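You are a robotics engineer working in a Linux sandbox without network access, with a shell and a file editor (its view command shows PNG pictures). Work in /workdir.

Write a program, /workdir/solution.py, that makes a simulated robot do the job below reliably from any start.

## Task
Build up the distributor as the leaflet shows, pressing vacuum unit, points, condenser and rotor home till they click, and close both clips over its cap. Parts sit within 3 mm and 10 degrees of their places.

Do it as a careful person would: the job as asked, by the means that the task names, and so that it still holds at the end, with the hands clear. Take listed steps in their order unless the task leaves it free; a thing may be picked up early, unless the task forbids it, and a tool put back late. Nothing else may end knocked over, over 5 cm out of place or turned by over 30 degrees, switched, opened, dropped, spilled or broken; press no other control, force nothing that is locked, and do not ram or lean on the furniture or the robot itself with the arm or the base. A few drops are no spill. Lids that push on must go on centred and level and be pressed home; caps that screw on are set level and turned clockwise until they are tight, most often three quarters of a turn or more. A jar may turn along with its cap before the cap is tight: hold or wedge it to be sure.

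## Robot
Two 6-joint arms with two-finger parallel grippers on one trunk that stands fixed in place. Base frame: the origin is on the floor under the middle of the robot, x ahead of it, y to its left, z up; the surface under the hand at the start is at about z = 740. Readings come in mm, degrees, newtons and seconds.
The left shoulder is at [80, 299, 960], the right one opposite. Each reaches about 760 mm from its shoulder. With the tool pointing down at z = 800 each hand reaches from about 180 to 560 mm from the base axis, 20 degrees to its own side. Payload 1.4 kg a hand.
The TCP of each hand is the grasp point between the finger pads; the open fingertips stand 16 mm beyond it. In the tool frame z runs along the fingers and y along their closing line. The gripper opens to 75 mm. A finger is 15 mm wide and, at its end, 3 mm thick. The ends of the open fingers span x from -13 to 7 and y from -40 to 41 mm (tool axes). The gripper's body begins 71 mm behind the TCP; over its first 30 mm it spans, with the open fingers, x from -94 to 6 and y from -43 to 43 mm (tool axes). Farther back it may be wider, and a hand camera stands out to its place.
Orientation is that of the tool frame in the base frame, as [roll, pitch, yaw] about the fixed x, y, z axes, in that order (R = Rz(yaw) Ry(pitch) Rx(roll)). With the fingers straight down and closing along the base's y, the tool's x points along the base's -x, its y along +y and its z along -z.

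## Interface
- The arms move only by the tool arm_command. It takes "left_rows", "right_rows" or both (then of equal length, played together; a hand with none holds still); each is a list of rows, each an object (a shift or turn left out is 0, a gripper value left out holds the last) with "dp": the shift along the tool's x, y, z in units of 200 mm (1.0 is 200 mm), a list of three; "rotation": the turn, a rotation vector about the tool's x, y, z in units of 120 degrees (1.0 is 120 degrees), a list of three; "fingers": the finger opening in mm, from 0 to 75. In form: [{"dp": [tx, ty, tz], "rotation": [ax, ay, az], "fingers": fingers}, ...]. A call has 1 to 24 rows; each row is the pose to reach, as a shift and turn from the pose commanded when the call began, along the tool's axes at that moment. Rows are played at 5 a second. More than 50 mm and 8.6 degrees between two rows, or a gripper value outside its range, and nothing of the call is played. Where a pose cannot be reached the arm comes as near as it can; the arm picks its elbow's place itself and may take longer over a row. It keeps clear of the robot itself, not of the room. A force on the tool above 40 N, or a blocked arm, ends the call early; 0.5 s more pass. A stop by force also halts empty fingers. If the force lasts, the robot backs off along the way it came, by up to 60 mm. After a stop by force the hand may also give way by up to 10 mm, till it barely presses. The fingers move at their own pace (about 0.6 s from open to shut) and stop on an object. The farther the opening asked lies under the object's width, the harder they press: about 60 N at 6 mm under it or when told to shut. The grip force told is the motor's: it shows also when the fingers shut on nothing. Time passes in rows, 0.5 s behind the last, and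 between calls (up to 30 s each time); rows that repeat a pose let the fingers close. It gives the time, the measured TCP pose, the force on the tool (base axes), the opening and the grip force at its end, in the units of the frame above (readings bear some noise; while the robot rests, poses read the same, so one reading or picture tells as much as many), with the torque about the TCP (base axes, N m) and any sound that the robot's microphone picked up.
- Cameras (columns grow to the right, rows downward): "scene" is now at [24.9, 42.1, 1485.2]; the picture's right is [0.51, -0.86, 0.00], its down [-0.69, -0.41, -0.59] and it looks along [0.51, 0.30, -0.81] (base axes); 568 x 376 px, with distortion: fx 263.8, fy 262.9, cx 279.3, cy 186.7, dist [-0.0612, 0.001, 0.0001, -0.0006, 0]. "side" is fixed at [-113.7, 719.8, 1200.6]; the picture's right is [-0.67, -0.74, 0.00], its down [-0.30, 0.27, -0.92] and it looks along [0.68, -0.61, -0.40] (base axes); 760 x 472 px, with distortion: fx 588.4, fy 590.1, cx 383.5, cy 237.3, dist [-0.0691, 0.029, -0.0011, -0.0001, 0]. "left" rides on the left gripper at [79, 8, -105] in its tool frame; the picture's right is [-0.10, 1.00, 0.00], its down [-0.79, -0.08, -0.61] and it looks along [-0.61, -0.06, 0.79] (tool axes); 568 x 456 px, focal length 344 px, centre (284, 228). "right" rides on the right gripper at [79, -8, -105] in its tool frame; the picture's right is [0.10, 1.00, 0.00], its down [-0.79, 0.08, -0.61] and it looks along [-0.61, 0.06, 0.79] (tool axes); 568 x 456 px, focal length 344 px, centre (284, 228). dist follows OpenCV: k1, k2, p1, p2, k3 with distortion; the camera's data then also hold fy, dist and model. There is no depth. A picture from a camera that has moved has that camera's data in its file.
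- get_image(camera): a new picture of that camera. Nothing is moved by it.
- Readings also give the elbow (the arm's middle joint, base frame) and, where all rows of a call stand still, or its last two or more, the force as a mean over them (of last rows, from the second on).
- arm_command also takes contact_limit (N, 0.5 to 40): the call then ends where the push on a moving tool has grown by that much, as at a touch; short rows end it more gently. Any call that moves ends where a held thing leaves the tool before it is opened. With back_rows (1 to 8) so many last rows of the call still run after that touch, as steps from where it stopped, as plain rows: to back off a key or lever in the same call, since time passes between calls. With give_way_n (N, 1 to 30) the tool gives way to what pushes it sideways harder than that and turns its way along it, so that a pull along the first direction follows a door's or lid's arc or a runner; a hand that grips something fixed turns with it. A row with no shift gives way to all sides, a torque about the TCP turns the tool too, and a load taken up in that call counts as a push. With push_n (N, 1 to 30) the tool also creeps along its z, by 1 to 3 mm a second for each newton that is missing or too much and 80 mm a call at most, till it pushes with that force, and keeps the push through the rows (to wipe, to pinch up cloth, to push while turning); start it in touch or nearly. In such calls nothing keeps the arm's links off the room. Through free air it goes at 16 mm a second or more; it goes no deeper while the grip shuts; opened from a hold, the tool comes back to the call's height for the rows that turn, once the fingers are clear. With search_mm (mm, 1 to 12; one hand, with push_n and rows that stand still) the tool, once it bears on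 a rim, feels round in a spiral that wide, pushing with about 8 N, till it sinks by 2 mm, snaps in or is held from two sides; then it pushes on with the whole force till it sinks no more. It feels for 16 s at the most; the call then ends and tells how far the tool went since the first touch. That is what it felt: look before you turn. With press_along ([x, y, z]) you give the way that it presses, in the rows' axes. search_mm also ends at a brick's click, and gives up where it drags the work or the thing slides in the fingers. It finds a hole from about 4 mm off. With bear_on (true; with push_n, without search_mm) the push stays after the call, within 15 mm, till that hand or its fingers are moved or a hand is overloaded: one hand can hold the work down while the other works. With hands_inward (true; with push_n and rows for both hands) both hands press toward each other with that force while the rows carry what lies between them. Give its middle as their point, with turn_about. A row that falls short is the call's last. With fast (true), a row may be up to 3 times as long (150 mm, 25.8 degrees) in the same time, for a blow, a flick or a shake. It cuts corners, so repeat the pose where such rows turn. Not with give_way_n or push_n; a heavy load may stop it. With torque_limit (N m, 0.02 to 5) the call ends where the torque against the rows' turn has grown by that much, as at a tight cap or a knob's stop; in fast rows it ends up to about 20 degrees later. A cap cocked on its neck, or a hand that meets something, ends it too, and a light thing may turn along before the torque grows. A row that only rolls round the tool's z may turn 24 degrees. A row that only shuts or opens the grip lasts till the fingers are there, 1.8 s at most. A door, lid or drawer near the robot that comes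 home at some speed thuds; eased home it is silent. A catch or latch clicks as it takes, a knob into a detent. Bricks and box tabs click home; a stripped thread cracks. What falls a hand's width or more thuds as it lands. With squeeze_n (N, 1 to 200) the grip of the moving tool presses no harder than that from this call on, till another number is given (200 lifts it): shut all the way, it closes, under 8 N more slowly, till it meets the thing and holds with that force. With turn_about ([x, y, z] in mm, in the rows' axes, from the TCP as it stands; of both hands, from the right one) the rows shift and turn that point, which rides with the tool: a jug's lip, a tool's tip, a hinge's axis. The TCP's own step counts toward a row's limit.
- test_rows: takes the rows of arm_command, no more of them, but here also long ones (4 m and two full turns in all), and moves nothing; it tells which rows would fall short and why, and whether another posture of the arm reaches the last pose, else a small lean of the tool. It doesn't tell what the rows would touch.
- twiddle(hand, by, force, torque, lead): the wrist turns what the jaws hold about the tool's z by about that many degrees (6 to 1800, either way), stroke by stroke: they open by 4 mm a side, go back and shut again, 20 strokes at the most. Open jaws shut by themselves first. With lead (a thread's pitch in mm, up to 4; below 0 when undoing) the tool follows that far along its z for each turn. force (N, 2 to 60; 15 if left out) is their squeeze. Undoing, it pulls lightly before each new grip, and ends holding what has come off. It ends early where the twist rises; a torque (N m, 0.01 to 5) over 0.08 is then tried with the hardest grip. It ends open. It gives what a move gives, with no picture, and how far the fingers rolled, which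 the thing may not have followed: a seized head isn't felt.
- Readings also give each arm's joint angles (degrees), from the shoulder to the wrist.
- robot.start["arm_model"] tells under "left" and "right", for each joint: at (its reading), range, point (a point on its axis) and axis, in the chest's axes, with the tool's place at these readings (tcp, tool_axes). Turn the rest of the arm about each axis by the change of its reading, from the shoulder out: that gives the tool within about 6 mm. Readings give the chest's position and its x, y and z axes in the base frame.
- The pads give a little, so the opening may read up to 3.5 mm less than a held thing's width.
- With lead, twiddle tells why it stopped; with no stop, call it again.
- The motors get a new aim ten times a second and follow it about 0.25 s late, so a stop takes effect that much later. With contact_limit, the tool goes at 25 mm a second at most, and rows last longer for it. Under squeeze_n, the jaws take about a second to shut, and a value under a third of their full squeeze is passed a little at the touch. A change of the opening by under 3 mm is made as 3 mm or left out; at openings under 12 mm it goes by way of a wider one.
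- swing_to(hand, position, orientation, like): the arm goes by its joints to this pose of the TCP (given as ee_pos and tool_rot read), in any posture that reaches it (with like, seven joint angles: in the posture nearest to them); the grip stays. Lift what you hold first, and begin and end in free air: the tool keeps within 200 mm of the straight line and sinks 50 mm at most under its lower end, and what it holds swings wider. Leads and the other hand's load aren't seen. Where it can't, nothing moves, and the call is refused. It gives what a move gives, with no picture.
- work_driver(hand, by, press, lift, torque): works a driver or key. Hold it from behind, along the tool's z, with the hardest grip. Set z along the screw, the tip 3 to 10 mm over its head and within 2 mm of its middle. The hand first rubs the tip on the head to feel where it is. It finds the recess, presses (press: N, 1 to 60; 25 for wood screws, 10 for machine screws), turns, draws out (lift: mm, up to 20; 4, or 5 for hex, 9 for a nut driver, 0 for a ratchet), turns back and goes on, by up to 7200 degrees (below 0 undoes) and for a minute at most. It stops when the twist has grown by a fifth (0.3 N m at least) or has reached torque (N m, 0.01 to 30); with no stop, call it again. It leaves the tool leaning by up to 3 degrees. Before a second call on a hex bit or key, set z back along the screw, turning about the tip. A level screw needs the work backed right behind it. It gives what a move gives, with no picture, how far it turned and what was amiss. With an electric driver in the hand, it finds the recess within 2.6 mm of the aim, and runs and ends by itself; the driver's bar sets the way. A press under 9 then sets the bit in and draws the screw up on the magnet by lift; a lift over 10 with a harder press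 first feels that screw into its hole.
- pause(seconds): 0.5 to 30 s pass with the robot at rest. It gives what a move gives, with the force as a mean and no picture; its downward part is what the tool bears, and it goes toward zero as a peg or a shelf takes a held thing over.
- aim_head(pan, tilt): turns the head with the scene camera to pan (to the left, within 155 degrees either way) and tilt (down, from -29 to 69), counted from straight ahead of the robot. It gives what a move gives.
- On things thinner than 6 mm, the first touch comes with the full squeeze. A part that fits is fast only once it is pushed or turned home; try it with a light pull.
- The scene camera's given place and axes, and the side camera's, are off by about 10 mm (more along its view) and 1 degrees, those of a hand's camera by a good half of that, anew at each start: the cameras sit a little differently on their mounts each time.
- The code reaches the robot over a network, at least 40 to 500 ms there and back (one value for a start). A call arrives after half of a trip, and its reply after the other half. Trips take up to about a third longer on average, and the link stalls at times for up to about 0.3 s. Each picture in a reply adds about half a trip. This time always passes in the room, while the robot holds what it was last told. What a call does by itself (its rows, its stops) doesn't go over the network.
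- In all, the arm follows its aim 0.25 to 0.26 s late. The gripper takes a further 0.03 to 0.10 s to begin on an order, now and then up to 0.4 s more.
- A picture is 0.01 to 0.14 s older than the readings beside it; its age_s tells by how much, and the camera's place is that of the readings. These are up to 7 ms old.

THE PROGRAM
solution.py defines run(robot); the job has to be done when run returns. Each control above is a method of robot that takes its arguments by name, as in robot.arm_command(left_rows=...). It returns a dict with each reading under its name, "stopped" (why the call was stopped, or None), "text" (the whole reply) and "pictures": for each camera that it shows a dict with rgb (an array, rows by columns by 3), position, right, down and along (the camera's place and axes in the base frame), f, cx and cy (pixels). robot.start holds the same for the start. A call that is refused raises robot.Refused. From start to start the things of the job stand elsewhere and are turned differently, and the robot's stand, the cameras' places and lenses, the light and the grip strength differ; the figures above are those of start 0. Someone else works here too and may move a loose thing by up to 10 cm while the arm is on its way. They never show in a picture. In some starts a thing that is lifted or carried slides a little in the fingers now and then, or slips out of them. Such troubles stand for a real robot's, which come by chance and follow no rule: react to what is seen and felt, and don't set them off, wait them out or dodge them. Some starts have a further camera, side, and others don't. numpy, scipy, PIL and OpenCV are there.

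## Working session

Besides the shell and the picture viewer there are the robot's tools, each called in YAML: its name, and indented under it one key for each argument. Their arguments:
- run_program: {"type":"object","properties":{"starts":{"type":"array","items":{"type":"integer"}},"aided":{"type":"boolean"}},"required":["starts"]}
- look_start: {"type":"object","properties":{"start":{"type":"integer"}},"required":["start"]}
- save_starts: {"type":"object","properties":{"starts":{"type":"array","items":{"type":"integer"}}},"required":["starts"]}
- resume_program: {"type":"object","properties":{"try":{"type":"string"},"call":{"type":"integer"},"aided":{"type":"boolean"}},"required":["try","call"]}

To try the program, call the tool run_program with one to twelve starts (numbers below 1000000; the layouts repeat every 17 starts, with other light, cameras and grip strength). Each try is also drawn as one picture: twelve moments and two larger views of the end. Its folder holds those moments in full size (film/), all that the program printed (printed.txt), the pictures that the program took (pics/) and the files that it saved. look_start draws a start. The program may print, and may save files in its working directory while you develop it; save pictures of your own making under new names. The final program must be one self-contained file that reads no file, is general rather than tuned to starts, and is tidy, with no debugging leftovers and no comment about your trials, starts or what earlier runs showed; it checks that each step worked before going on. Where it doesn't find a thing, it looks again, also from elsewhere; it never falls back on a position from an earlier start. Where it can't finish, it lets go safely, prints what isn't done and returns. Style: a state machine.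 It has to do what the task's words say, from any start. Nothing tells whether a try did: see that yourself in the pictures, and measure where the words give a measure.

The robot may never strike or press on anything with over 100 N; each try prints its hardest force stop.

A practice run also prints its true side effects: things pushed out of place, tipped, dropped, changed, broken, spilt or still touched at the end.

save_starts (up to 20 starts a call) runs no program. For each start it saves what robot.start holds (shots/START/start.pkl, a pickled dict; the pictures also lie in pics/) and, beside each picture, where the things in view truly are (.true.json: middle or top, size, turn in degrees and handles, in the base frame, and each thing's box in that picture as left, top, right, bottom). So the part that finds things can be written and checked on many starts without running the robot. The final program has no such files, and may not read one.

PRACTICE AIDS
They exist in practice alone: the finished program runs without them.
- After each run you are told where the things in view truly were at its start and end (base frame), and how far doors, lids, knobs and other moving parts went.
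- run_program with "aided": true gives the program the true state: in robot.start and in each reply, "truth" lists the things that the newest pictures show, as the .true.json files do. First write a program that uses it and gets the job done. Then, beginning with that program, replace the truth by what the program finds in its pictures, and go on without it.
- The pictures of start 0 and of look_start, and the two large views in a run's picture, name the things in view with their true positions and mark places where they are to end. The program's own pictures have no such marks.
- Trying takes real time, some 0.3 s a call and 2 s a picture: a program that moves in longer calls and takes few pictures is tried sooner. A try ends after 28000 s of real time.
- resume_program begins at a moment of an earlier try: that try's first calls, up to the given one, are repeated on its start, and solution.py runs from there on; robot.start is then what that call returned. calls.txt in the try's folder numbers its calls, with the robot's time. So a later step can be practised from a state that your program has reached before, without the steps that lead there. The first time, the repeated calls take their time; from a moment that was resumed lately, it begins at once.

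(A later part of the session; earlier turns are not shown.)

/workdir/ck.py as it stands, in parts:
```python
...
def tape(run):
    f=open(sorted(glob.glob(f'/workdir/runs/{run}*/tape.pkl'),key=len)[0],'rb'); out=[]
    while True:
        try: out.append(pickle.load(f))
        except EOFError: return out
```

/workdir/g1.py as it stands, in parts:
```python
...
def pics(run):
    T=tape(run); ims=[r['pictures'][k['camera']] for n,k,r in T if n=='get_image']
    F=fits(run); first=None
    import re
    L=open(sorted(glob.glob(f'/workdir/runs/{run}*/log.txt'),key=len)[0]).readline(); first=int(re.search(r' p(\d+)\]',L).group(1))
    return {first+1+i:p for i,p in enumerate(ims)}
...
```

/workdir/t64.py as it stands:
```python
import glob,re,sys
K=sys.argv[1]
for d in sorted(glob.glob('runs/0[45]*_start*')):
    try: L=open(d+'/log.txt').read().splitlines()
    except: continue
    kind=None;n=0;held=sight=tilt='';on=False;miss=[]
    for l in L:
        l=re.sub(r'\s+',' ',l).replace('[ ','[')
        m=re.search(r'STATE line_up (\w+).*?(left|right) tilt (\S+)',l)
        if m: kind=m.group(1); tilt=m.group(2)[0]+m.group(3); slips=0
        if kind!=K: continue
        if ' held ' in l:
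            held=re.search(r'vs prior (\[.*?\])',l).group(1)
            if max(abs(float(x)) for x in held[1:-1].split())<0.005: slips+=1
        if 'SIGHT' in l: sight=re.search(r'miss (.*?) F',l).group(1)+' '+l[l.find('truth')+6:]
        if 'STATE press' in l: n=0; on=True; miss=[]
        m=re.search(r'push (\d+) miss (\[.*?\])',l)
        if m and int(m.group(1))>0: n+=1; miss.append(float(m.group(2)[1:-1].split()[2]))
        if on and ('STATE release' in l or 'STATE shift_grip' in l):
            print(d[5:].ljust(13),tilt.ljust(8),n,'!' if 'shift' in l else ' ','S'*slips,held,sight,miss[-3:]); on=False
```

```bash
cd /workdir && sed -n 1,331p src/c_fit.py; sed -n 1,164p src/b_models.py
```

```text
# ----------------------------------------------------------------------------------------------
# Fitting meshes to pictures
# ----------------------------------------------------------------------------------------------


# Colours against the bench's wood, as logarithms: red over green, blue over green, brightness.
# Each row has a material, its share of that material, the mean and the spread.
SHADES = [
    (BENCH, 0.66, -0.00, 0.02, -0.04, 0.028, 0.039, 0.121),
    (BENCH, 0.34, 0.04, -0.03, -0.34, 0.028, 0.039, 0.229),
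    (ALLOY, 0.78, -0.12, 0.20, 0.01, 0.028, 0.039, 0.269),
    (ALLOY, 0.22, -0.01, 0.04, -0.33, 0.028, 0.046, 0.156),
    (BLUE, 0.58, -0.25, 0.42, -0.51, 0.032, 0.039, 0.285),
    (BLUE, 0.42, -0.25, 0.40, -0.70, 0.163, 0.182, 0.460),
    (STEEL, 0.52, -0.11, 0.21, -0.02, 0.028, 0.039, 0.317),
    (STEEL, 0.29, 0.04, -0.04, -0.45, 0.028, 0.039, 0.194),
    (STEEL, 0.19, -0.03, 0.09, -0.32, 0.028, 0.048, 0.304),
    (STEEL, 0.15, 0.00, 0.08, -1.30, 0.060, 0.080, 0.400),
    (DARK, 0.58, -0.16, 0.26, -0.64, 0.030, 0.039, 0.316),
    (DARK, 0.42, -0.01, 0.06, -1.11, 0.054, 0.088, 0.398),
    (BRASS, 0.43, 0.13, -0.37, -0.55, 0.042, 0.058, 0.160),
    (BRASS, 0.35, 0.04, -0.21, -0.30, 0.043, 0.069, 0.167),
    (BRASS, 0.23, -0.05, -0.05, 0.12, 0.028, 0.077, 0.176),
    (RED, 1.00, 0.54, 0.04, -0.50, 0.190, 0.066, 0.313),
    (ORANGE, 0.60, 0.23, -0.14, -0.23, 0.113, 0.124, 0.198),
    (ORANGE, 0.40, 0.49, -0.32, -0.84, 0.047, 0.068, 0.153),
    (MAROON, 0.69, 0.26, -0.00, -1.07, 0.055, 0.078, 0.208),
    (MAROON, 0.31, 0.09, 0.13, -0.66, 0.083, 0.063, 0.311),
    (BLACK, 0.53, -0.14, 0.25, -1.37, 0.050, 0.053, 0.549),
    (BLACK, 0.47, 0.02, 0.03, -0.86, 0.044, 0.080, 0.481),
    (BEECH, 0.67, 0.08, -0.15, -0.41, 0.040, 0.082, 0.199),
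    (BEECH, 0.33, 0.07, -0.16, -0.09, 0.043, 0.085, 0.183),
    (PAPER, 1.00, -0.15, 0.30, 0.24, 0.030, 0.039, 0.121),
]
SHADE_LOW, SHADE_STEP, SHADE_COUNT = np.array([-0.8, -0.9, -2.8]), np.array([0.03, 0.035, 0.1]), (64, 64, 36)


def evidence_table():
    """For each colour and material: from -1 where the colour speaks against it to 1 where for it."""
    colours = SHADE_LOW + SHADE_STEP * np.indices(SHADE_COUNT).reshape(3, -1).T
    density = np.full((len(colours), PAPER + 1), 0.01)
    for material, share, *numbers in SHADES:
        mean, spread = np.reshape(numbers, (2, 3))
        density[:, material] += share / spread.prod() / (1 + np.sum(((colours - mean) / spread) ** 2, axis=1) / 8) ** 5.5
    odds = density / np.maximum(density[:, :1], density.max(axis=1, keepdims=True) / 12)
    odds[:, BENCH] = density[:, BENCH] / density[:, 1:].max(axis=1)
    return np.clip(np.log(odds) / 2, -1, 1).astype(np.float32)


EVIDENCE = evidence_table()


class Picture:
    """A hand camera's picture with its gradients and colours."""

    def __init__(self, data):
        rgb = np.asarray(data["rgb"], np.uint8)
        self.focal, self.centre = float(data["f"]), np.array([data["cx"], data["cy"]], float) - 0.5
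        self.size = np.array(rgb.shape[1::-1])
        axes = np.array([data["right"], data["down"], data["along"]]).T
        self.frame = pose(Rotation.from_matrix(axes).as_matrix(), data["position"])
        self.rgb = cv2.GaussianBlur(rgb.astype(np.float32), (0, 0), 0.6)
        self.dx = cv2.Scharr(self.rgb, cv2.CV_32F, 1, 0, scale=1 / 32)
        self.dy = cv2.Scharr(self.rgb, cv2.CV_32F, 0, 1, scale=1 / 32)
        self.shades = np.clip(np.rint((self.colours() - SHADE_LOW) / SHADE_STEP), 0, np.array(SHADE_COUNT) - 1)
        self.shades = np.ravel_multi_index(self.shades.astype(int).transpose(2, 0, 1), SHADE_COUNT).astype(np.int32)

    def colours(self):
        some = self.rgb[::4, ::4].reshape(-1, 3) + 1
        red, blue = some[:, 0] / some[:, 1], some[:, 2] / some[:, 1]
        wood = some[(red > 1.05) & (red < 1.45) & (blue > 0.5) & (blue < 0.88) & (some[:, 1] > 60)]
        usual = np.array([180, 150, 105])
        logs = np.log(self.rgb * (usual / np.median(np.vstack([wood, usual]), axis=0)) + 8) - np.log(usual + 8)
        return logs @ np.array([[1, 0, 1 / 3], [-1, -1, 1 / 3], [0, 1, 1 / 3]])

    def evidence(self, pixels, materials):
        """How much the colours at the pixels speak for the materials."""
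        x, y = np.moveaxis(np.clip(np.rint(pixels), 0, self.size - 1).astype(int), -1, 0)
        return EVIDENCE[self.shades[y, x], materials]

    def project(self, points):
        """Pixels of points in the camera's axes."""
        return points[..., :2] / np.maximum(points[..., 2:], 1.0) * self.focal + self.centre

    def rays(self, pixels):
        flat = (np.asarray(pixels, float) - self.centre) / self.focal
        return np.concatenate([flat, np.ones_like(flat[..., :1])], axis=-1)

    def holds(self, pixels, border=3):
        return np.all((pixels >= border) & (pixels <= self.size - 1 - border), axis=-1)

    def edge_strength(self, pixels, normals):
        """How clearly an edge runs through the pixels (n x m x 2) across the normals (n x 2)."""
        dx, dy = sample(self.dx, pixels), sample(self.dy, pixels)
        nx, ny = normals[:, 0, None, None], normals[:, 1, None, None]
        across = np.sqrt(np.mean((dx * nx + dy * ny) ** 2, axis=2))
        along = np.sqrt(np.mean((dx * ny - dy * nx) ** 2, axis=2))
        level = sample(self.rgb, pixels).mean(axis=2)
        return np.maximum(across - along, 0) / (0.035 * level + 2.5)


def sample(image, pixels):
    pixels = np.asarray(pixels, np.float32)
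    return cv2.remap(image, pixels[..., 0], pixels[..., 1], cv2.INTER_LINEAR, borderMode=cv2.BORDER_REPLICATE)


class Scenery:
    """The triangles that face a camera, ready to be hit by its rays."""

    def __init__(self, picture, bodies):
        corners, normals, owner, material = [], [], [], []
        for index, (mesh, frame) in enumerate(bodies):
            triangles = carry(frame, mesh.points)[mesh.faces]
            turned = mesh.normals @ frame[:3, :3].T
            keep = (np.sum(turned * triangles[:, 0], axis=1) < -1e-3) & (triangles[:, :, 2].min(axis=1) > 5)
            corners.append(triangles[keep])
            normals.append(turned[keep])
            material.append(mesh.material[keep])
            owner.append(np.full(keep.sum(), index))
        corners, normals = np.vstack(corners), np.vstack(normals)
        self.picture = picture
        self.normals = np.vstack([normals, np.zeros(3)])
        self.owner, self.material = np.concatenate(owner + [[-1]]), np.concatenate(material + [[-1]])
        pixels = picture.project(corners)
        self.low, self.high = pixels.min(axis=1), pixels.max(axis=1)
        self.walls = np.cross(np.roll(corners, -1, axis=1), corners)
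        self.nearness = normals / np.sum(normals * corners[:, 0], axis=1, keepdims=True)

    def hit(self, pixels):
        """The nearest triangle at each pixel (-1 for none), its depth, and whether the first body is there."""
        face, depth, first = np.full(len(pixels), -1), np.full(len(pixels), 1e5), np.zeros(len(pixels), bool)
        rays = self.picture.rays(pixels)
        tiles = np.floor(pixels / 48).astype(int) @ [1, 1000]
        for tile in np.unique(tiles):
            these = np.nonzero(tiles == tile)[0]
            near = np.nonzero(np.all((self.high >= pixels[these].min(axis=0))
                                     & (self.low <= pixels[these].max(axis=0)), axis=1))[0]
            if len(near):
                ray = rays[these]
                inside = (ray @ self.walls[near, 0].T >= 0) & (ray @ self.walls[near, 1].T >= 0)
                nearness = (ray @ self.nearness[near].T) * (inside & (ray @ self.walls[near, 2].T >= 0))
                best = nearness.max(axis=1)
                face[these] = np.where(best > 0, near[nearness.argmax(axis=1)], -1)
                depth[these] = 1 / np.maximum(best, 1e-5)
                first[these] = np.any(nearness[:, self.owner[near] == 0] > 0, axis=1)
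        return face, depth, first


class Outline:
    """Points on the edges of a mesh that a picture ought to show."""

    def __init__(self, picture, mesh, frame, others=(), spacing=3.0):
        points = carry(frame, mesh.points)
        facing = np.sum(mesh.normals @ frame[:3, :3].T * points[mesh.faces[:, 0]], axis=1) < 0
        fronts = facing[mesh.edge_faces].sum(axis=1)
        edges = mesh.edges[(fronts == 1) | (mesh.sharp & (fronts == 2))]
        edges = edges[points[edges, 2].min(axis=1) > 20]
        span = picture.project(points[edges[:, 1]]) - picture.project(points[edges[:, 0]])
        length = np.linalg.norm(span, axis=1) + 1e-9
        count = np.clip(np.ceil(length / spacing), 1, 200).astype(int)
        which = np.repeat(np.arange(len(edges)), count)
        share = ((np.arange(len(which)) - (np.cumsum(count) - count)[which] + 0.5) / count[which])[:, None]
        local = mesh.points[edges[which, 0]] * (1 - share) + mesh.points[edges[which, 1]] * share
        seen = carry(frame, local)
        pixels = picture.project(seen)
        normals = (span[:, ::-1] * [1, -1] / length[:, None])[which]
        scenery = Scenery(picture, [(mesh, frame), *others])
        face, depth, _ = scenery.hit(np.vstack([pixels, pixels + 0.4 * normals, pixels - 0.4 * normals]))
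        (_, one, two), (middle, first, second) = face.reshape(3, -1), depth.reshape(3, -1)
        differ = ((scenery.material[one] != scenery.material[two]) | (np.abs(first - second) > 4)
                  | (np.sum(scenery.normals[one] * scenery.normals[two], axis=1) < cos(25)))
        own = (scenery.owner[one] == 0) | (scenery.owner[two] == 0)
        keep = differ & own & (middle > seen[:, 2] - 0.3) & picture.holds(pixels)
        self.local, self.pixels, self.normals = local[keep], pixels[keep], normals[keep]
        self.length = (length / count)[which][keep]
        self.sides = np.stack([scenery.material[one], scenery.material[two]], 1)[keep]


def pixel_slopes(picture, frame, local, normals):
    """How far edge points move across their edges for each of the six numbers of a step."""
    seen = carry(frame, local)
    across = np.column_stack([normals, -np.sum(normals * seen[:, :2], axis=1) / seen[:, 2]])
    across = (across * picture.focal / seen[:, 2:]) @ frame[:3, :3]
    return np.hstack([across, np.cross(local, across) * DEG])


def edge_peaks(picture, outline, reach):
    """The places and clearness of the edges that lie across each outline point."""
    offsets = np.arange(-reach - 0.5, reach + 0.75, 0.5)
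    strength = picture.edge_strength(outline.pixels[:, None] + offsets[None, :, None] * outline.normals[:, None],
                                     outline.normals)
    strength = cv2.GaussianBlur(strength, (3, 1), 0)
    before, here, after = strength[:, :-2], strength[:, 1:-1], strength[:, 2:]
    peak = (here > before) & (here >= after)
    places = offsets[1:-1] + 0.25 * (after - before) / np.maximum(2 * here - before - after, 1e-6) * peak
    return places, peak * here ** 2 / (here ** 2 + 0.6)


def match_edges(places, clearness, moved, width):
    """Each point's distance to its likeliest edge and the trust in that edge."""
    odds = clearness * np.exp(-0.5 * ((places - moved[:, None]) / width) ** 2)
    total = odds.sum(axis=1) + 1e-9
    return (odds * places).sum(axis=1) / total - moved, total / (total + 0.35)


class Painting:
    """The materials that a picture ought to show on a mesh, and the bench close round it."""

    def __init__(self, picture, mesh, frame, others=(), count=500):
        corners = picture.project(carry(frame, mesh.points))
        low, high = corners.min(axis=0), corners.max(axis=0)
        pace = max(math.sqrt(np.prod(high - low) / count), 1.0)
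        grid = np.stack(np.meshgrid(*[np.arange(a - 2 * pace, b + 2 * pace, pace)
                                      for a, b in zip(low, high)]), axis=-1)
        pixels = grid.reshape(-1, 2)
        scenery = Scenery(picture, [(mesh, frame), *others])
        face, _, whole = scenery.hit(pixels)
        own, inside = scenery.owner[face] == 0, picture.holds(pixels, 0)
        near = cv2.dilate(own.reshape(grid.shape[:2]).astype(np.uint8), np.ones((5, 5), np.uint8)).ravel() > 0
        keep = inside & (own | (near & (face < 0)))
        self.pixels, self.own = pixels[keep], own[keep]
        self.materials = np.where(own, scenery.material[face], BENCH)[keep]
        self.shown = self.own.sum() / max(whole.sum(), 1)

    def agreement(self, picture, offsets=np.zeros((1, 2))):
        """How well the picture's colours agree, at most 1, with the painting moved by each offset."""
        weights = np.where(self.own, 0.65 / max(self.own.sum(), 1), 0.35 / max((~self.own).sum(), 1))
        return picture.evidence(self.pixels + offsets[:, None], self.materials) @ weights / max(weights.sum(), 0.1)


class Fit:
    """A mesh laid on a picture, starting from a guess in the camera's axes and its covariance."""

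    def __init__(self, picture, mesh, guess, doubt, others=()):
        self.picture, self.mesh, self.guess, self.doubt, self.others = picture, mesh, guess, doubt, others
        self.frame, self.grip, self.support, self.colour, self.shown = guess, np.zeros((6, 6)), 0.0, -1.0, 0.0

    @property
    def score(self):
        return self.support + 0.5 * self.colour

    @property
    def plausible(self):
        return self.support > 0.3 and self.score > 0.44 and self.shown > 0.08

    @property
    def convincing(self):
        return self.support > 0.36 and self.score > 0.68 and self.shown > 0.7

    def beats(self, other):
        """Whether this fit is clearly better than another and clearly elsewhere."""
        apart = np.linalg.norm(carry(self.frame - other.frame, self.mesh.points), axis=1).max()
        return (self.score > other.score + 0.04 and self.shown > 0.6 * other.shown
                and (apart > 1.5 or not other.plausible))

    def slide(self):
        """Moves the mesh across the picture to where the colours agree best."""
        slopes = pixel_slopes(self.picture, self.frame, np.tile(self.mesh.middle, (2, 1)), np.eye(2))
        spread = slopes @ self.doubt @ slopes.T + 0.1 * np.eye(2)
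        reach = np.minimum(3 * np.sqrt(np.diag(spread)), 70)
        painting = Painting(self.picture, self.mesh, self.frame, self.others)
        best = np.zeros(2)
        for span in (reach, reach / 6):
            offsets = best + np.stack(np.meshgrid(*np.linspace(-span, span, 15).T), axis=-1).reshape(-1, 2)
            agreement = painting.agreement(self.picture, offsets)
            index = np.argmax(agreement - 0.004 * np.sum(offsets @ np.linalg.inv(spread) * offsets, axis=1))
            best, self.colour, self.shown = offsets[index], float(agreement[index]), painting.shown
        self.frame = self.frame @ step_pose(self.doubt @ slopes.T @ np.linalg.solve(spread, best))
        return self

    def turned(self, angle):
        """A new fit that starts from this one, turned about the mesh's z, and settles from coarse to fine."""
        turn = pose(rz(angle))
        back = adjoint(inv(turn))
        fit = Fit(self.picture, self.mesh, self.guess @ turn, back @ self.doubt @ back.T, self.others)
        fit.frame = self.frame @ turn
        size = self.mesh.radius * self.picture.focal / max(self.frame[2, 3], 50)
        return fit.settle(np.geomspace(np.clip(size / 10, 2, 10), 0.8, 8))

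    def best_turn(self, turns):
        return max([self] + [self.turned(turn) for turn in turns if self.support > 0.2], key=lambda fit: fit.score)

    def held_back(self):
        """The further step that the edges would have asked for without the guess."""
        pull = np.linalg.solve(self.doubt, step_between(self.guess, self.frame))
        return np.linalg.solve(self.grip + 1e-3 * np.eye(6), pull)

    def outline(self):
        return Outline(self.picture, self.mesh, self.frame, self.others)

    def settle(self, widths=(2.5, 1.6, 1.1, 0.8)):
        """Draws the mesh's edges onto those of the picture. The grip tells how firmly they hold it."""
        prior = np.linalg.inv(self.doubt)
        for width in widths:
            outline = self.outline()
            if len(outline.pixels) < 8:
                self.support = 0.0
                return self
            places, clearness = edge_peaks(self.picture, outline, max(3, 2.5 * width))
            slopes = pixel_slopes(self.picture, self.frame, outline.local, outline.normals)
            step, so_far = np.zeros(6), step_between(self.guess, self.frame)
            for _ in range(6):
                miss, trust = match_edges(places, clearness, slopes @ step, width)
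                weighted = slopes.T * (trust * outline.length / (10 * width ** 2))
                self.grip = weighted @ slopes
                step += np.linalg.solve(self.grip + prior, weighted @ miss - prior @ (step + so_far))
            self.frame = self.frame @ step_pose(step)
            self.support = float(trust @ outline.length / outline.length.sum())
        painting = Painting(self.picture, self.mesh, self.frame, self.others)
        self.colour, self.shown = float(painting.agreement(self.picture)[0]), painting.shown
        return self


class FingerFit(Fit):
    """The fingers laid on the picture of their own camera, by their dark silhouette."""

    def outline(self):
        outline = Outline(self.picture, self.mesh, self.frame, spacing=4)
        keep = (outline.sides.min(axis=1) < 0) & (outline.local[:, 2] > -46)
        vars(outline).update({name: values[keep] for name, values in vars(outline).items()})
        return outline

    def slide(self):
        outline = self.outline()
        outward = (np.where(outline.sides[:, :1] < 0, 2.5, -2.5) * outline.normals)[:, None]
        shifts = np.array(list(itertools.product(np.arange(-15, 15.1, 1.5), repeat=3)))
        pixels = self.picture.project(carry(self.frame, outline.local[:, None] + shifts))
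        light = np.log(self.picture.rgb.mean(axis=2) + 8)
        contrast = np.clip(sample(light, pixels + outward) - sample(light, pixels - outward), -0.3, 0.5)
        self.frame = self.frame @ shift(*shifts[contrast.mean(axis=0).argmax()])
        return self
# ----------------------------------------------------------------------------------------------
# The things of the job. The housing's origin is on the bench under its bowl; its vacuum socket
# opens toward -x and its clips stand at +y and -y.
# ----------------------------------------------------------------------------------------------

BENCH, ALLOY, BLUE, STEEL, DARK, BRASS, RED, ORANGE, MAROON, BLACK, BEECH, PAPER = range(12)

CLIP_PIVOT = (0, 56.2, 66)
CLIP_OPEN = 75
FINGER_Z = np.array([-71, -62, -50, -35, -20, -8, 2, 10, 16])
FINGER_FAR = np.array([-94, -92, -64.6, -48.8, -35.8, -24.9, -15.3, -8.2, -2.8])
FINGER_REACH = np.array([-96, -96, -91, -56.5, -38.3, -27.5, -17.6, -10.2, -5.6])
FINGER_NEAR = 7.8
FINGER_THICK = np.array([24, 24, 22.4, 16.7, 10.5, 7.2, 5, 3.8, 2.2])


def housing_solids():
    flat = np.radians(np.linspace(-35.7, 35.7, 9))
    bowl = [(14, 58), (14, 68), (46.1, 68), (46.1, 84), (43, 84), (41.6, 82.6), (41.6, 74), (7.8, 74),
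            (6.2, 72.4), (6.2, 44)]
    socket = [(10.8, 20), (10.8, 43.5), (6.2, 43.5), (6.1, 43.4), (6.1, 29.5)]
    return [box(-48, 48, -62, 62, 0, 7.6, BLUE), box(-21, 21, -23.4, 23.4, 7.6, 33, BLUE),
            lathe(bowl, [ALLOY] * 8 + [BLACK], 48), placed(lathe(socket, [ALLOY] * 3 + [BLACK]), ry(-90), (0, 0, 54)),
            loft([np.stack([41.6 * np.cos(flat), 41.6 * np.sin(flat), 0 * flat + z], 1) for z in (74, 81.4)], ALLOY),
            *both_ways(box(45.75, 49.7, -10.9, 10.9, 70, 82.4, ALLOY), box(7, 9, 44, 60, 60.4, 69.2, ALLOY),
                       box(-9, -7, 44, 60, 60.4, 69.2, ALLOY),
                       *[placed(lathe([(4.9, 7.6), (4.9, 8.6)], STEEL, 14), at=(35.6, y, 0)) for y in (-50.2, 50.2)])]


def clip_solids():
    return [box(-5.9, 5.9, -0.7, 0.7, 0, 34.6, STEEL), box(-5.9, 5.9, -6.4, 0, 32.4, 34.6, STEEL),
            placed(box(-5.9, 5.9, -0.7, 0.7, 0, 13, STEEL), rx(-40), (0, 0, 36))]


def vacuum_solids():
    profile = [(2.1, -62.6), (3.7, -57), (3, -57), (3, -49.6), (16.5, -48), (21.9, -43.8), (21.9, -38.4),
               (22.6, -38.4), (22.6, -35.3), (21.9, -35.3), (21.9, -29.3), (18.3, -26.4), (9.9, -24.9),
               (9.9, -12.7), (5.9, -12.7), (5.9, 0)]
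    return [placed(lathe(profile, [BRASS] * 14 + [STEEL], 28), ry(90))]


def plate_solids():
    def pocket(y, a, b):
        return loft([rectangle(-a - wall, a + wall, y - b - wall, y + b + wall, z)
                     for wall, z in ((1.1, 4), (1.1, 8.4), (0, 7.3), (0, 4))], STEEL, caps=False)

    return [flatted(lathe([(7.5, 0), (41, 0), (41, 4), (7.5, 4)], STEEL, 48, caps=False), high=33),
            lathe([(11.6, 4), (11.6, 18), (7.5, 18), (6.3, 16.5), (6.3, 0)], BRASS, 24, caps=False),
            pocket(25.5, 14.75, 7.75), pocket(-25.5, 12.7, 8.65),
            *[placed(lathe([(3, 4), (3, 5.1)], STEEL, 12), at=(x, 0, 0)) for x in (-32.1, 25.1)]]


def points_solids():
    def rod(radius, length, turn, at, material):
        return placed(lathe([(radius, 0), (radius, length)], material, 10), rz(turn) @ ry(90), at)

    return [box(-14, 14, -7, 7, 0, 3.2, STEEL), box(-13.9, -3.2, -6.7, 6.7, 3.2, 16.7, RED),
            box(11.1, 14, -6.9, 6.9, 3.2, 16.8, STEEL), box(-3.2, 11.1, 4, 6.9, 3.2, 15, STEEL),
            placed(lathe([(2.3, 16.7), (2.3, 17)], BRASS, 12), at=(-8.5, 0, 0)), rod(1.8, 4, 0, (7.1, 0, 13), STEEL),
            rod(1.4, 7, -5, (-3.2, -3, 13), ORANGE), rod(1.4, 5, 40, (3.3, -3.5, 13), ORANGE)]


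def condenser_solids():
    half = [(4.7, 12), (4.7, 11), (7.1, 11), (7.9, 10.2), (7.9, 3.85), (8.1, 3.85)]
    can = lathe([(r, -z) for r, z in half] + half[::-1], [BLACK] + [STEEL] * 3 + [BLUE] * 3 + [STEEL] * 3 + [BLACK])
    return [box(-12, 12, -8, 8, 0, 1.7, STEEL), placed(can, ry(90), (0, 0, 8.8)),
            box(-3.9, 3.9, -8.2, 8.2, 1.7, 7.5, STEEL)]


def shaft_solids():
    stem = [(5.9, 6.3), (5.9, 59), (9.75, 59), (9.75, 69), (35, 69), (35, 72), (12.6, 72), (12.6, 76.9),
            (5.8, 76.9), (5.8, 84.3), (4.6, 84.3), (4.6, 92.5), (3.2, 94)]
    return [flatted(lathe([(5.9, 0), (5.9, 6.3)], STEEL), -2.05, 2.05),
            lathe(stem, [STEEL] * 3 + [DARK] * 3 + [STEEL] * 6, 32),
            *both_ways(placed(lathe([(2.2, 72), (2.2, 81.7), (0.7, 83.3)], STEEL, 10), at=(0, 22, 0)),
                       placed(lathe([(1.65, 72), (1.65, 77)], STEEL, 8), at=(31.3, -10.7, 0)))]


def weight_solids():
    def section(inner, outer):
        return np.array([[*inner, 0], [*inner, 8.5], [*outer, 8.5], [*outer, 0]])

    nose = [section((22 - 7.65 * cos(a), -7.65 * sin(a)), (22 + 7.65 * cos(a), -7.65 * sin(a))) for a in (80, 60, 40, 20)]
    body = [section((14.3 * cos(a), 14.3 * sin(a)), (29.6 * cos(a), 29.6 * sin(a))) for a in np.linspace(0, 95, 13)]
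    return [loft(nose + body, DARK), placed(lathe([(2.7, -0.05), (2.7, 8.55)], BLACK, 12), at=(22, 0, 0))]


def rotor_solids():
    return [lathe([(12, 0), (12, 16.7)], ORANGE, 28), box(0, 27.6, -6.7, 6.7, 9.9, 16.7, ORANGE),
            box(-3.3, 30.5, -3.4, 3.4, 16.7, 17.9, BRASS)]


def cap_solids():
    def tower(radius, low, top):
        return lathe([(radius, low), (radius, top), (3.2, top), (3.2, top - 8)], [MAROON, MAROON, BLACK], 16)

    wall = [(50.5, 0), (50.5, 6.2), (47.6, 10.7), (44.2, 64.5), (39, 67.7), (22, 70), (8, 72)]
    return [lathe(wall, MAROON, 48), tower(8.6, 70, 99.7),
            *[placed(tower(6, 64.5, 81.6), at=rz(60 * k) @ [33, 0, 0]) for k in range(6)]]


def lug_solids():
    return both_ways(box(-7.8, 7.8, 44, 53, 13.3, 21, MAROON))


def block_solids():
    return [box(-22, 22, -22, 22, 0, 40, BEECH), lathe([(7, 35), (7, 40.05)], BLACK, 16)]


def leaflet_solids():
    return [placed(box(0, 2, -210, 210, 0, 297, PAPER), ry(27))]


def hand_mesh(opening):
    inner = opening / 2 + np.array([2, 2, 1.5, 1, 0.5, 0, 0, 0, 0])
    back = opening / 2 + np.array([2, 2, 3, 2.3, 1.5, 0.7, 0, 0, 0])
    edge = [8, 8, 8, 7, 6, 5, 4, 3, 1.5]
    rings = [np.array([[FINGER_FAR[k], back[k], z], [6.4, inner[k], z], [FINGER_NEAR, inner[k] + FINGER_THICK[k], z],
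                       [FINGER_FAR[k], back[k] + edge[k], z]]) for k, z in enumerate(FINGER_Z)]
    return Mesh(loft(rings, BLACK), loft([ring[::-1] * [1, -1, 1] for ring in rings], BLACK),
                box(-94, 8, -70, 70, -90, -64, BLACK))


class Kind:
    """A kind of thing: its shape, the ways in which it can lie, and the turns in which it looks much the same."""

    def __init__(self, name, solids, key, weight=0.0, rests=(np.eye(3),), period=360, alike=(0,), axis=None):
        self.name, self.mesh, self.key, self.weight = name, Mesh(*solids), key, weight
        self.period, self.alike, self.axis = period, alike, axis
        self.rests = [self.resting(rot) for rot in rests]
        self.cloud = self.mesh.cloud(1.2 + self.mesh.radius / 32)
        self.tree = cKDTree(self.cloud)

    def resting(self, rot):
        """The pose with this turn that has the thing's middle over the origin and its foot at z = 0."""
        x, y, _ = rot @ self.mesh.middle
        return pose(rot, (-x, -y, -(self.mesh.points @ rot[2]).min()))

    def lying_near(self, frame):
        """The pose of rest on the bench that is nearest to a frame."""
        rot = frame[:3, :3]
        if self.axis is None:
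            up = max((rot @ rest[2, :3] for rest in self.rests), key=lambda up: up[2])
            rot = rotmat(unit(np.cross(up, UP)) * angle_between(up, UP)) @ rot
        elif self is VACUUM:
            rot = rz(heading(rot[:, 0])) @ ry(angle_between(rot[:, 0], UP) - 90)
        return shift(*carry(frame, self.mesh.middle)[:2], TABLE) @ self.resting(rot)


LEVEL = np.eye(3)
HOUSING = Kind("housing", housing_solids(), BLUE, alike=range(-84, 85, 12))
CLIP = Kind("clip", clip_solids(), STEEL)
LEAFLET = Kind("leaflet", leaflet_solids(), PAPER)
BLOCK = Kind("block", block_solids(), BEECH, period=90)
VACUUM = Kind("vacuum unit", vacuum_solids(), BRASS, 0.6, (LEVEL, ry(28), ry(-52)), axis=(1, 0, 0))
PLATE = Kind("plate", plate_solids(), STEEL, 1.8, alike=range(0, 360, 15))
POINTS = Kind("points", points_solids(), RED, 0.2, (rx(90), rx(-90), LEVEL, rx(180), ry(90), ry(-90)))
CONDENSER = Kind("condenser", condenser_solids(), STEEL, 0.2, (LEVEL, rx(90), ry(90), rx(180)), period=180)
SHAFT = Kind("shaft", shaft_solids(), DARK, 1.8, (ry(65), LEVEL, ry(20), ry(40), ry(145)), period=180,
             alike=range(0, 180, 30), axis=(0, 0, 1))
WEIGHT = Kind("weight", weight_solids(), DARK, 0.4, (LEVEL, rx(180), ry(90) @ rz(-42), ry(-90) @ rz(-42)))
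ROTOR = Kind("rotor", rotor_solids(), ORANGE, 0.15, (LEVEL, rx(180), ry(11) @ rx(90), ry(11) @ rx(-90)))
CAP = Kind("cap", cap_solids() + lug_solids(), MAROON, 1.5, period=180, alike=range(0, 180, 20))
BARE_CAP, LUGS = Mesh(*cap_solids()), Mesh(*lug_solids())
```

```bash
cd /workdir && sed -i "s/if ' held ' in l:/if ' held ' in l and 'vs prior' in l:/" t64.py && python3 t64.py points | tail -42 | cut -c1-175; echo; python3 t64.py condenser | grep -v "    \[" | cut -c1-175; echo;  python3 t64.py rotor | grep -v "    \[" | cut -c1-175; echo; python3 t64.py vacuum | grep -v "    \[" | cut -c1-175
```

```text
042_start18   l0/0     3   S [0. -0. -0. 0. 0. 0.] [-0.23 -0.6 1.92] rot [-1.8 -1.3 -2.2] [([512.0, 201.0, 828.0], -89.0, 0)] [1.5, 1.5, 0.7]
042_start19   r9/9     3    [0.8 0.01 -1.08 0.16 0.02 1.06] [-0.87 1.38 0.34] rot [0.3 0.4 0.2] [([462.0, -50.0, 828.0], -88.0, 1)] [-0.0, 0.1, -1.3]
042_start21   l-9/-10  3    [0.36 -0.05 -0.17 -0.05 -0.98 0.95] [-0.89 0.83 1.78] rot [-0. 0.1 0.4] [([462.0, 51.0, 828.0], -89.0, 1)] [1.3, 1.6, 0.6]
042_start23   l-5/-5   2    [0.5 0.13 -1.06 0.2 1.76 -0.4 ] [0.17 1.11 2.34] rot [1.9 0.4 0.4] [([513.0, 251.0, 828.0], -90.0, 5)] [0.8, 0.3]
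042_start27   l9/9     6   S [-0.02 -0.01 0.32 0.47 -0.32 -0. ] [-0.47 -1.22 1.05] rot [-0.3 0.3 -0.3] [([513.0, 101.0, 828.0], -90.0, 6)] [-0.1, -0.4, -2.4]
042_start37   r0/0     3    [-0.28 -0.14 -0.54 0.22 -0.02 1.27] [-0.21 0.47 1.12] rot [0.2 0.1 -0.2] [([504.0, -291.0, 828.0], -133.0, 1)] [0.4, 0.6, -0.5]
042_start48   r0/0     4    [-0.13 -0.06 -0.55 -0.16 -0.12 1.03] [-0.41 0.62 0.28] rot [0.3 0.1 0.2] [([504.0, -292.0, 828.0], -135.0, 1)] [-0.1, -0.1, -1.3]
044_start44   l10/10   3    [0.11 -0.09 -0.21 0.06 -0.33 0.36] [-0.5 0.53 0.87] rot [-0.6 0.5 0.1] [([513.0, 102.0, 828.0], -90.0, 1)] [0.6, 0.6, -0.4]
044_start51   l1/1     3    [1.3 -0.35 0.93 0.06 0.32 0.19] [-0.31 1.78 2.4 ] rot [-0.8 0.2 0.2] [([513.0, 201.0, 828.0], -90.0, 1)] [1.6, 1.4, 0.7]
044_start52   l0/0     4    [-0.62 -0.07 -1.34 0.18 0.01 -0.07] [0.09 -0.33 2.22] rot [-0.3 0.1 -0.3] [([513.0, 201.0, 828.0], -90.0, 0)] [2.1, 2.0, 0.7]
044_start54   r0/-1    3    [0.05 -0.05 -0.09 -0.2 -0.05 0.86] [-0.56 0.77 0.86] rot [-0. 0. 0.1] [([503.0, -290.0, 828.0], -132.0, 1)] [0.1, 0.3, -0.5]
044_start58   l0/0     3    [-0.41 0.03 -1.26 0.15 -0.36 -0.22] [-0.38 0.42 1.64] rot [0.3 0.1 0.3] [([513.0, 202.0, 828.0], -90.0, 1)] [1.6, 1.7, 0.4]
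044_start65   r0/0     3    [0.01 -0.05 -1.45 -0.44 -0.08 -0.27] [-0.14 0.11 1.35] rot [0.4 0.4 0.1] [([505.0, -291.0, 828.0], -136.0, 1)] [1.2, 1.0, -0.1]
047_start42   r18/18   3    [0.64 0.05 -0.6 -0.09 -0.02 0.38] [-0.34 0.2 0.99] rot [0.2 0.1 -0.1] [([412.0, 100.0, 828.0], -88.0, 0)] [-0.8, -0.3, -1.8]
048_start38   l-9/-10  3    [0.01 0.06 -0.81 -0.1 -0.57 0.23] [-0.24 0.93 1.23] rot [0.2 0.2 1.2] [([462.0, 51.0, 828.0], -89.0, 1)] [0.7, 0.8, -0.4]
048_start42   l27/27   3    [0.76 -0.13 -0. -0.16 0.5 1.17] [-0.6 0.03 0.2 ] rot [0.8 -0.6 -1.2] [([413.0, 102.0, 828.0], -91.0, 1)] [-0.3, -0.2, -1.5]
048_start51   l0/0     2    [0.96 -0.28 -0.34 -0.26 0.12 0.8 ] [-0.23 1.04 1.3 ] rot [0.2 0.1 0.1] [([513.0, 201.0, 828.0], -89.0, 1)] [0.4, -0.8]
050_start101  l-5/-5   6    [0.62 0.1 -0.94 0.11 -0.49 -0.27] [0.5 -0.19 1.44] rot [-1.3 0.2 -0.1] [([513.0, 200.0, 828.0], -90.0, 4)] [0.0, -0.3, -1.3]
050_start102  l0/-1    3    [-0.54 0.03 -1.08 0.22 -0.26 0.25] [-0.49 0.35 1.44] rot [0.2 -0.3 0.4] [([512.0, 200.0, 828.0], -89.0, 2)] [1.0, 1.1, -0.2]
050_start103  l0/0     3    [-0.34 -0.15 -0.92 -0.1 -0.43 0.72] [-0.97 0.52 1.28] rot [-0.2 0. -0. ] [([513.0, 201.0, 828.0], -90.0, 1)] [1.0, 0.9, -0.4]
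050_start104  r9/9     4    [0.05 -0.06 -0.68 0.13 -0.06 0.86] [-0.01 1.66 0.29] rot [-0.1 -0.1 0.1] [([462.0, -50.0, 828.0], -89.0, 0)] [-0.1, -0.1, -1.4]
050_start105  r0/0     3    [-0.07 -0.18 -0.34 -0.25 0.15 0.83] [-0.64 0.34 0.95] rot [0.2 0.1 0.1] [([505.0, -291.0, 828.0], -135.0, 0)] [0.7, 0.8, -0.1]
050_start106  l10/10   4    [0.13 -0.05 0.01 0.09 -0.23 0.52] [-0.45 0.36 0.76] rot [-1.4 0.6 -0.6] [([462.0, 51.0, 828.0], -88.0, 1)] [0.5, 0.7, -0.3]
050_start107  l0/0     8    [0.1 -0.12 -1.24 0.15 -0.29 1.1 ] [-0.62 1.16 0.82] rot [0.6 0.2 -0.1] [([512.0, 200.0, 828.0], -89.0, 0)] [-0.5, -0.8, -0.6]
050_start108  l0/0     3    [0.57 0.06 -1.47 -0.19 -0.28 0.01] [0.23 0.34 0.73] rot [0.1 -0.5 -0.2] [([512.0, 251.0, 828.0], -90.0, 1)] [-0.1, -0.5, -1.0]
050_start109  l-1/-1   4   S [-0. 0. 0. 0. 0. 0.] [-0.97 -1.03 0.46] rot [-1.9 0.7 -1.8] [([513.0, 201.0, 828.0], -90.0, 1)] [-0.0, -0.2, -1.2]
050_start110  l-1/-1   3    [0.25 0.01 -0.58 0.01 -0.72 -0.27] [-0.64 0.41 0.93] rot [-0.2 0.6 0.9] [([412.0, 100.0, 828.0], -89.0, 1)] [0.0, -0.0, -1.0]
050_start111  l0/-1    6   S [-0. 0. 0. 0. 0. 0.] [-0.37 1.43 0.96] rot [4.9 -1.2 -0.9] [([512.0, 150.0, 828.0], -89.0, 1)] [0.8, 0.5, -0.8]
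053_start112  l9/9     4    [0.02 0.15 -0.44 0.38 0.15 -0.69] [-0.52 -0.63 0.36] rot [0.2 0.2 0.1] [([513.0, 101.0, 828.0], -90.0, 1)] [-1.0, -1.0, -1.8]
053_start114  l10/9    3    [0.3 -0.05 -0.59 -0.16 -0.24 0.58] [0.15 0.66 1.2 ] rot [0. -0.3 -0.2] [([414.0, 1.0, 828.0], -90.0, 0)] [0.8, 1.2, -0.2]
053_start115  l-1/-1   3   S [0. 0. -0. 0. 0. 0.] [0.49 -0.49 1.75] rot [-5.4 0.2 0.2] [([463.0, 101.0, 828.0], -91.0, 1)] [0.9, 0.9, 0.2]
053_start117  l-1/-1   6    [0.05 0.02 -1.49 -0. -0.13 -0.23] [0.06 -0.14 0.16] rot [0.3 0.2 1.5] [([512.0, 152.0, 828.0], -87.0, 1)] [-1.0, -1.5, -1.4]
054_start116  r0/-1    3   S [0.67 -0.29 -1.04 -0.31 1.19 0.99] [-0.65 0.24 2.39] rot [-1. 0.4 -0.8] [([504.0, -291.0, 828.0], -133.0, 5)] [1.9, 1.8, 0.9]
054_start118  l-1/-1   3    [0.27 0.16 -0.93 0.01 -0.24 -0.18] [-0.15 1.2 1.32] rot [-0.4 -0. 1.5] [([513.0, 201.0, 828.0], -89.0, 1)] [0.6, 0.6, -0.2]
054_start119  l0/0     3   S [0. -0. -0. 0. 0. 0.] [-0.65 -0.97 0.95] rot [-2.8 0.9 -2.2] [([513.0, 201.0, 828.0], -90.0, 2)] [0.5, 0.3, -0.6]
054_start120  l-1/-1   3    [-0.71 -0.23 -0.43 -0.2 -0.39 0.95] [-0.22 0.49 1.35] rot [0.4 0. -0.1] [([513.0, 200.0, 828.0], -89.0, 1)] [0.8, 0.8, -0.2]
054_start121  r9/9     2    [-0.9 0.1 -0.03 -0.44 0.01 0.99] [-0.79 1.38 0.63] rot [-0.2 0.3 -0.2] [([463.0, -49.0, 828.0], -90.0, 0)] [0.4, -1.4]
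054_start122  r0/0     2   S [0. 0. -0. 0. 0. 0.] [-0.06 0.47 2.53] rot [3.6 -0.5 -0.3] [([504.0, -291.0, 828.0], -133.0, 1)] [1.9, 0.8]
054_start123  l8/8     2    [0.22 0.21 -0.79 0.39 -0.09 0.26] [0.26 1.17 1.71] rot [-0.4 -0.1 0.2] [([463.0, 50.0, 828.0], -90.0, 0)] [1.3, 0.1]
054_start124  l0/0     12 ! S [0. 0. -0. 0. 0. 0.] [-0.14 1.1 1.16] rot [4.2 -0.2 0.5] [([512.0, 200.0, 828.0], -89.0, 1)] [1.2, 1.0, 1.1]
054_start124  l0/0     1 ! S [0.56 0.07 -0.26 0.37 -2.17 0. ] [-0.89 -0.14 -2.89] rot [-2.1 0.8 0.3] [([511.0, 201.0, 823.0], -89.0, 0)] [-3.2]
054_start124  l0/0     12 ! SS [0. 0. -0. 0. 0. 0.] [-2.58 1.54 -2.35] rot [-3.6 1.4 1.3] [([510.0, 203.0, 824.0], -89.0, 1)] [-3.4, -2.8, -2.6]

050_start111  l9/9     2   S [0. 0. -0. 0. 0. 0.] [-0.2 0.58 1.92] rot [1.8 -0.1 0.8] [([513.0, 99.0, 828.0], 91.0, 0)] [1.1, 0.4]
053_start112  l-9/-9   12 ! S [-0.79 -0.28 0.79 -0.49 1.16 1.09] [0.09 -1.58 2.45] rot [-2. 0.2 -0.2] [([513.0, 49.0, 829.0], 91.0, 2)] [2.4, 2.0, 1.9]

042_start37   r-10/-10 4   S [0. 0.02 0.05 -0.02 0.02 0.05] [0.03 -0.71 1.97] rot [0.4 -0.3 0.3] [([479.0, -317.0, 868.0], -134.0, 0)] [0.5, 0.5, -0.4]
044_start54   r-10/-10 3   S [0.21 0.02 -0.16 0.22 0.05 0.05] [0.35 0.87 2.48] rot [-0.2 -0.2 0.1] [([480.0, -317.0, 868.0], -135.0, 0)] [1.0, 1.3, 0.5]
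050_start105  r-10/-10 4   S [0.02 -0.02 -0.07 0.16 -0.23 -0.07] [0.37 -0.21 2.38] rot [-0.1 -0.5 0.1] [([480.0, -317.0, 868.0], -135.0, 0)] [1.4, 1.3, 0.1]

044_start52   l23/23   3   S [0.14 -0.06 -0.12 -1.22 0.78 0.07] [-2.03 0.2 -0.13] rot [-0.3 0.1 0.5] [([450.0, 175.0, 794.0], -90.0, 90)] [0.4, 0.3, -0.2]
048_start51   l24/23   3   S [-0. -0. -0. 0. 0. 0.] [-3.49 -0.18 0.86] rot [-1.3 -4.6 -0.2] [([449.0, 175.0, 792.0], -91.0, 94)] [1.2, 0.9, 0.6]
050_start103  l18/18   4 !  [-0.11 -0.15 -0.33 -0.49 0.2 -0.06] [-2.01 0.3 0.15] rot [0.2 -0.9 0.4] [([450.0, 175.0, 794.0], -90.0, 91)] [0.6, 0.6, -0.9]
050_start103  l39/18   4 !  [-0.15 -0.11 -0.18 -0.08 0.34 -0.3 ] [-2.17 0.26 0.03] rot [-1. -0.5 0.5] [([450.0, 175.0, 794.0], -90.0, 90)] [0.6, 0.5, -1.2]
050_start103  l9/49    5   S [0.15 0.05 -0.22 -0.44 0.4 -0.55] [-8.3 0.58 -6.34] rot [-0.5 1. 0.1] [([445.0, 175.0, 789.0], -97.0, 100)] [-4.6, -4.7, -0.7]
050_start107  l23/24   4 !  [0.45 0.02 -0.27 0.44 -0.32 -0.49] [-2.25 0.09 0.75] rot [-1. -1.1 -0.1] [([450.0, 175.0, 794.0], -90.0, 91)] [0.9, 0.9, -2.3]
053_start116  r25/24   12 !  [1.14 0.41 -1.11 0.64 0.4 -0.9 ] [-4.78 -6.85 -1.02] rot [-1.3 0.1 -0. ] [([443.0, -259.0, 794.0], -146.0, 90)] [-1.2, -1.0, -0.5]
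054_start120  l18/18   1   S [-0. -0. -0. 0. 0. 0.] [-4.87 -0.26 -0.66] rot [0.2 6.5 -1.1] [([447.0, 176.0, 797.0], -91.0, 83)] [0.5]
```

```bash
cd /workdir && cat ck.py; python3 - <<'E'
from g1 import *
P=pics('054_start124')
ims=[cv2.resize(np.ascontiguousarray(P[n]['rgb'][100:300,180:400,::-1]),None,fx=2.6,fy=2.6,interpolation=cv2.INTER_CUBIC) for n in (57,58,59)]
cv2.imwrite('v/a.png',np.hstack(ims))
E
```

```text
"""load a checkpoint offline: from ck import *; job=load(RUN,CALL)"""
import os,sys,glob
os.makedirs('/tmp/off',exist_ok=True); _cwd=os.getcwd(); os.chdir('/tmp/off')
for _f in sorted(glob.glob('/workdir/src/[a-h]_*.py'))+['/workdir/src/z_dev.py']: exec(compile(open(_f).read(),_f,'exec'),globals())
LOG=sys.stdout
def load(run,call): return restore(None,run,call)[0]
def tape(run):
    f=open(sorted(glob.glob(f'/workdir/runs/{run}*/tape.pkl'),key=len)[0],'rb'); out=[]
    while True:
        try: out.append(pickle.load(f))
        except EOFError: return out
```

View /workdir/v/a.png

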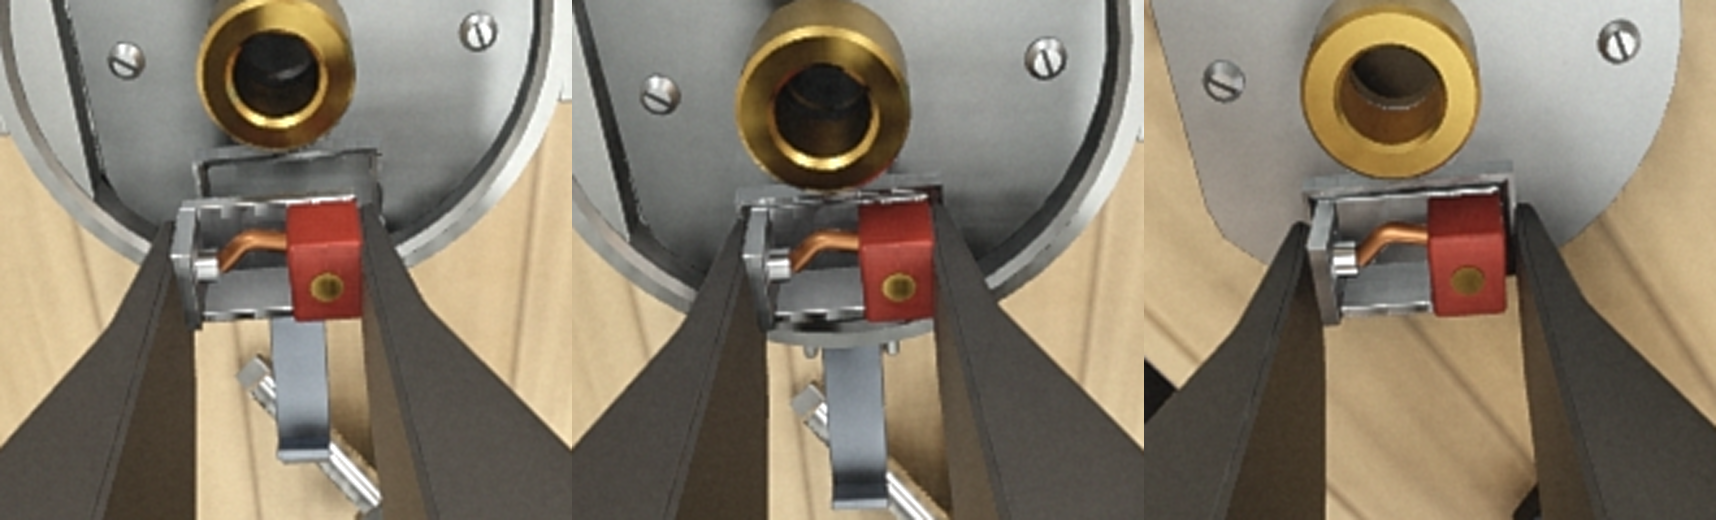

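```bash
cd /workdir && python3 - <<'E' 2>&1 | tail -30
from ck import *
T=tape('054_start124')
for i in range(222,243):
    n,k,r=T[i]
    print(i,n,np.round(r['left_ee_pos'],1),np.round(r['left_tool_rot'],1),r['left_opening'],r['left_wrist_force'],len(k.get('left_rows',[])),r['stopped'])
E
```

```text
Traceback (most recent call last):
  File "<stdin>", line 5, in <module>
KeyError: 'left_ee_pos'
```

```bash
cd /workdir && python3 - <<'E' 2>&1 | tail -30
from ck import *
T=tape('054_start124')
for i in range(221,243):
    n,k,r=T[i]
    if n=='get_image': continue
    print(i,n,np.round(r['left_ee_pos'],1),np.round(r['left_tool_rot'],1),r['left_opening'],r['left_wrist_force'],r['left_joint angles'],len(k.get('left_rows',[])),bool(r['stopped']))
E
```

```text
221 arm_command [512.7 202.  836.4] [176.    0.4 -88.1] 26.9 [-2.4, 0.6, 1.7] [6.8, 50.7, 0.0, 64.7, 68.7, 89.8, 98.7] 22 False
223 arm_command [513.5 203.9 837.1] [175.6  -3.5 -88.2] 26.9 [0.5, 0.5, -0.1] [5.1, 51.0, 0.0, 64.8, 68.2, 86.0, 96.6] 9 False
224 arm_command [513.2 204.3 836.7] [175.2  -3.8 -87.8] 26.9 [-1.6, 0.3, 4.1] [4.9, 51.2, 0.0, 64.6, 68.5, 85.6, 96.8] 21 False
225 arm_command [513.1 203.6 836.7] [175.3  -3.9 -88.1] 26.9 [-0.8, 0.5, 5.6] [5.0, 51.1, 0.0, 64.7, 68.3, 85.6, 96.6] 9 False
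226 arm_command [513.1 203.1 836.3] [175.3  -3.8 -88.1] 26.9 [-0.5, 1.1, 6.0] [5.1, 51.1, 0.0, 64.9, 68.2, 85.6, 96.7] 13 False
227 arm_command [513.2 203.6 836.4] [175.4  -3.8 -88.1] 26.9 [0.6, 0.6, 6.2] [5.0, 51.0, 0.0, 65.0, 68.1, 85.7, 96.7] 15 False
228 arm_command [513.4 204.3 836.5] [175.3  -3.9 -88. ] 26.9 [-1.1, 0.6, 5.6] [4.9, 51.1, 0.0, 64.9, 68.2, 85.5, 96.6] 15 False
229 arm_command [513.2 203.4 836.6] [175.3  -4.5 -88.1] 26.9 [0.5, 1.1, 6.1] [4.8, 51.1, 0.0, 65.0, 68.1, 85.0, 96.4] 19 False
230 arm_command [513.3 204.9 836.7] [175.2  -3.4 -88.1] 26.9 [-0.6, 0.3, 3.7] [5.0, 51.3, 0.0, 64.3, 68.7, 86.1, 96.6] 19 False
231 arm_command [513.1 203.8 836.3] [175.4  -3.8 -88.1] 26.9 [-2.9, -0.1, 5.4] [5.1, 51.0, 0.0, 65.0, 68.1, 85.7, 96.6] 15 False
232 arm_command [513.3 203.9 836.5] [175.3  -3.7 -87.6] 26.9 [-2.6, 0.5, 4.5] [5.0, 51.0, 0.0, 64.9, 68.2, 85.7, 97.1] 21 False
233 arm_command [513.4 203.8 837.1] [174.9  -3.8 -88. ] 26.9 [2.0, 1.4, 7.3] [5.0, 51.7, 0.0, 63.7, 69.3, 85.6, 96.6] 21 False
234 arm_command [511.7 203.2 836.8] [174.8  -4.8 -87.7] 26.9 [1.3, -1.1, 1.9] [4.7, 51.1, 0.0, 64.9, 68.6, 84.6, 96.6] 15 True
235 arm_command [511.2 203.4 836.6] [174.8  -4.1 -87.4] 26.9 [1.5, -1.1, 1.5] [5.0, 50.9, 0.0, 65.1, 68.5, 85.3, 97.1] 21 True
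236 arm_command [511.4 203.3 836.7] [174.7  -4.6 -87. ] 26.9 [1.3, -0.9, 3.3] [4.8, 51.0, 0.0, 65.2, 68.5, 84.7, 97.4] 20 True
237 arm_command [512.1 203.4 836.7] [175.3  -3.4 -88.1] 26.9 [1.3, -0.6, 3.5] [5.2, 50.9, 0.0, 65.1, 68.3, 86.0, 96.8] 2 False
238 arm_command [512.5 204.6 835.6] [175.5  -2.7 -88.3] 40.1 [1.9, -0.3, 0.3] [5.3, 50.8, 0.0, 65.3, 68.0, 86.8, 96.8] 4 False
239 arm_command [512.8 205.6 834.6] [175.8  -2.  -88.5] 40.1 [0.3, -0.7, 0.0] [5.5, 50.8, 0.0, 65.4, 67.8, 87.5, 96.8] 5 False
240 arm_command [512.7 205.7 834.3] [175.8  -1.7 -88.6] 31.7 [1.7, -0.3, 0.7] [5.6, 50.7, 0.0, 65.5, 67.7, 87.8, 96.8] 4 False
241 arm_command [512.6 205.7 834.3] [175.8  -1.7 -88.6] 31.7 [2.3, -0.4, -0.5] [5.6, 50.7, 0.0, 65.5, 67.7, 87.8, 96.8] 4 False
242 arm_command [511.3 204.7 838.7] [175.7   1.7 -88.8] 31.7 [1.0, -1.5, -2.6] [6.9, 50.7, 0.0, 63.9, 69.9, 91.1, 98.2] 11 False
```

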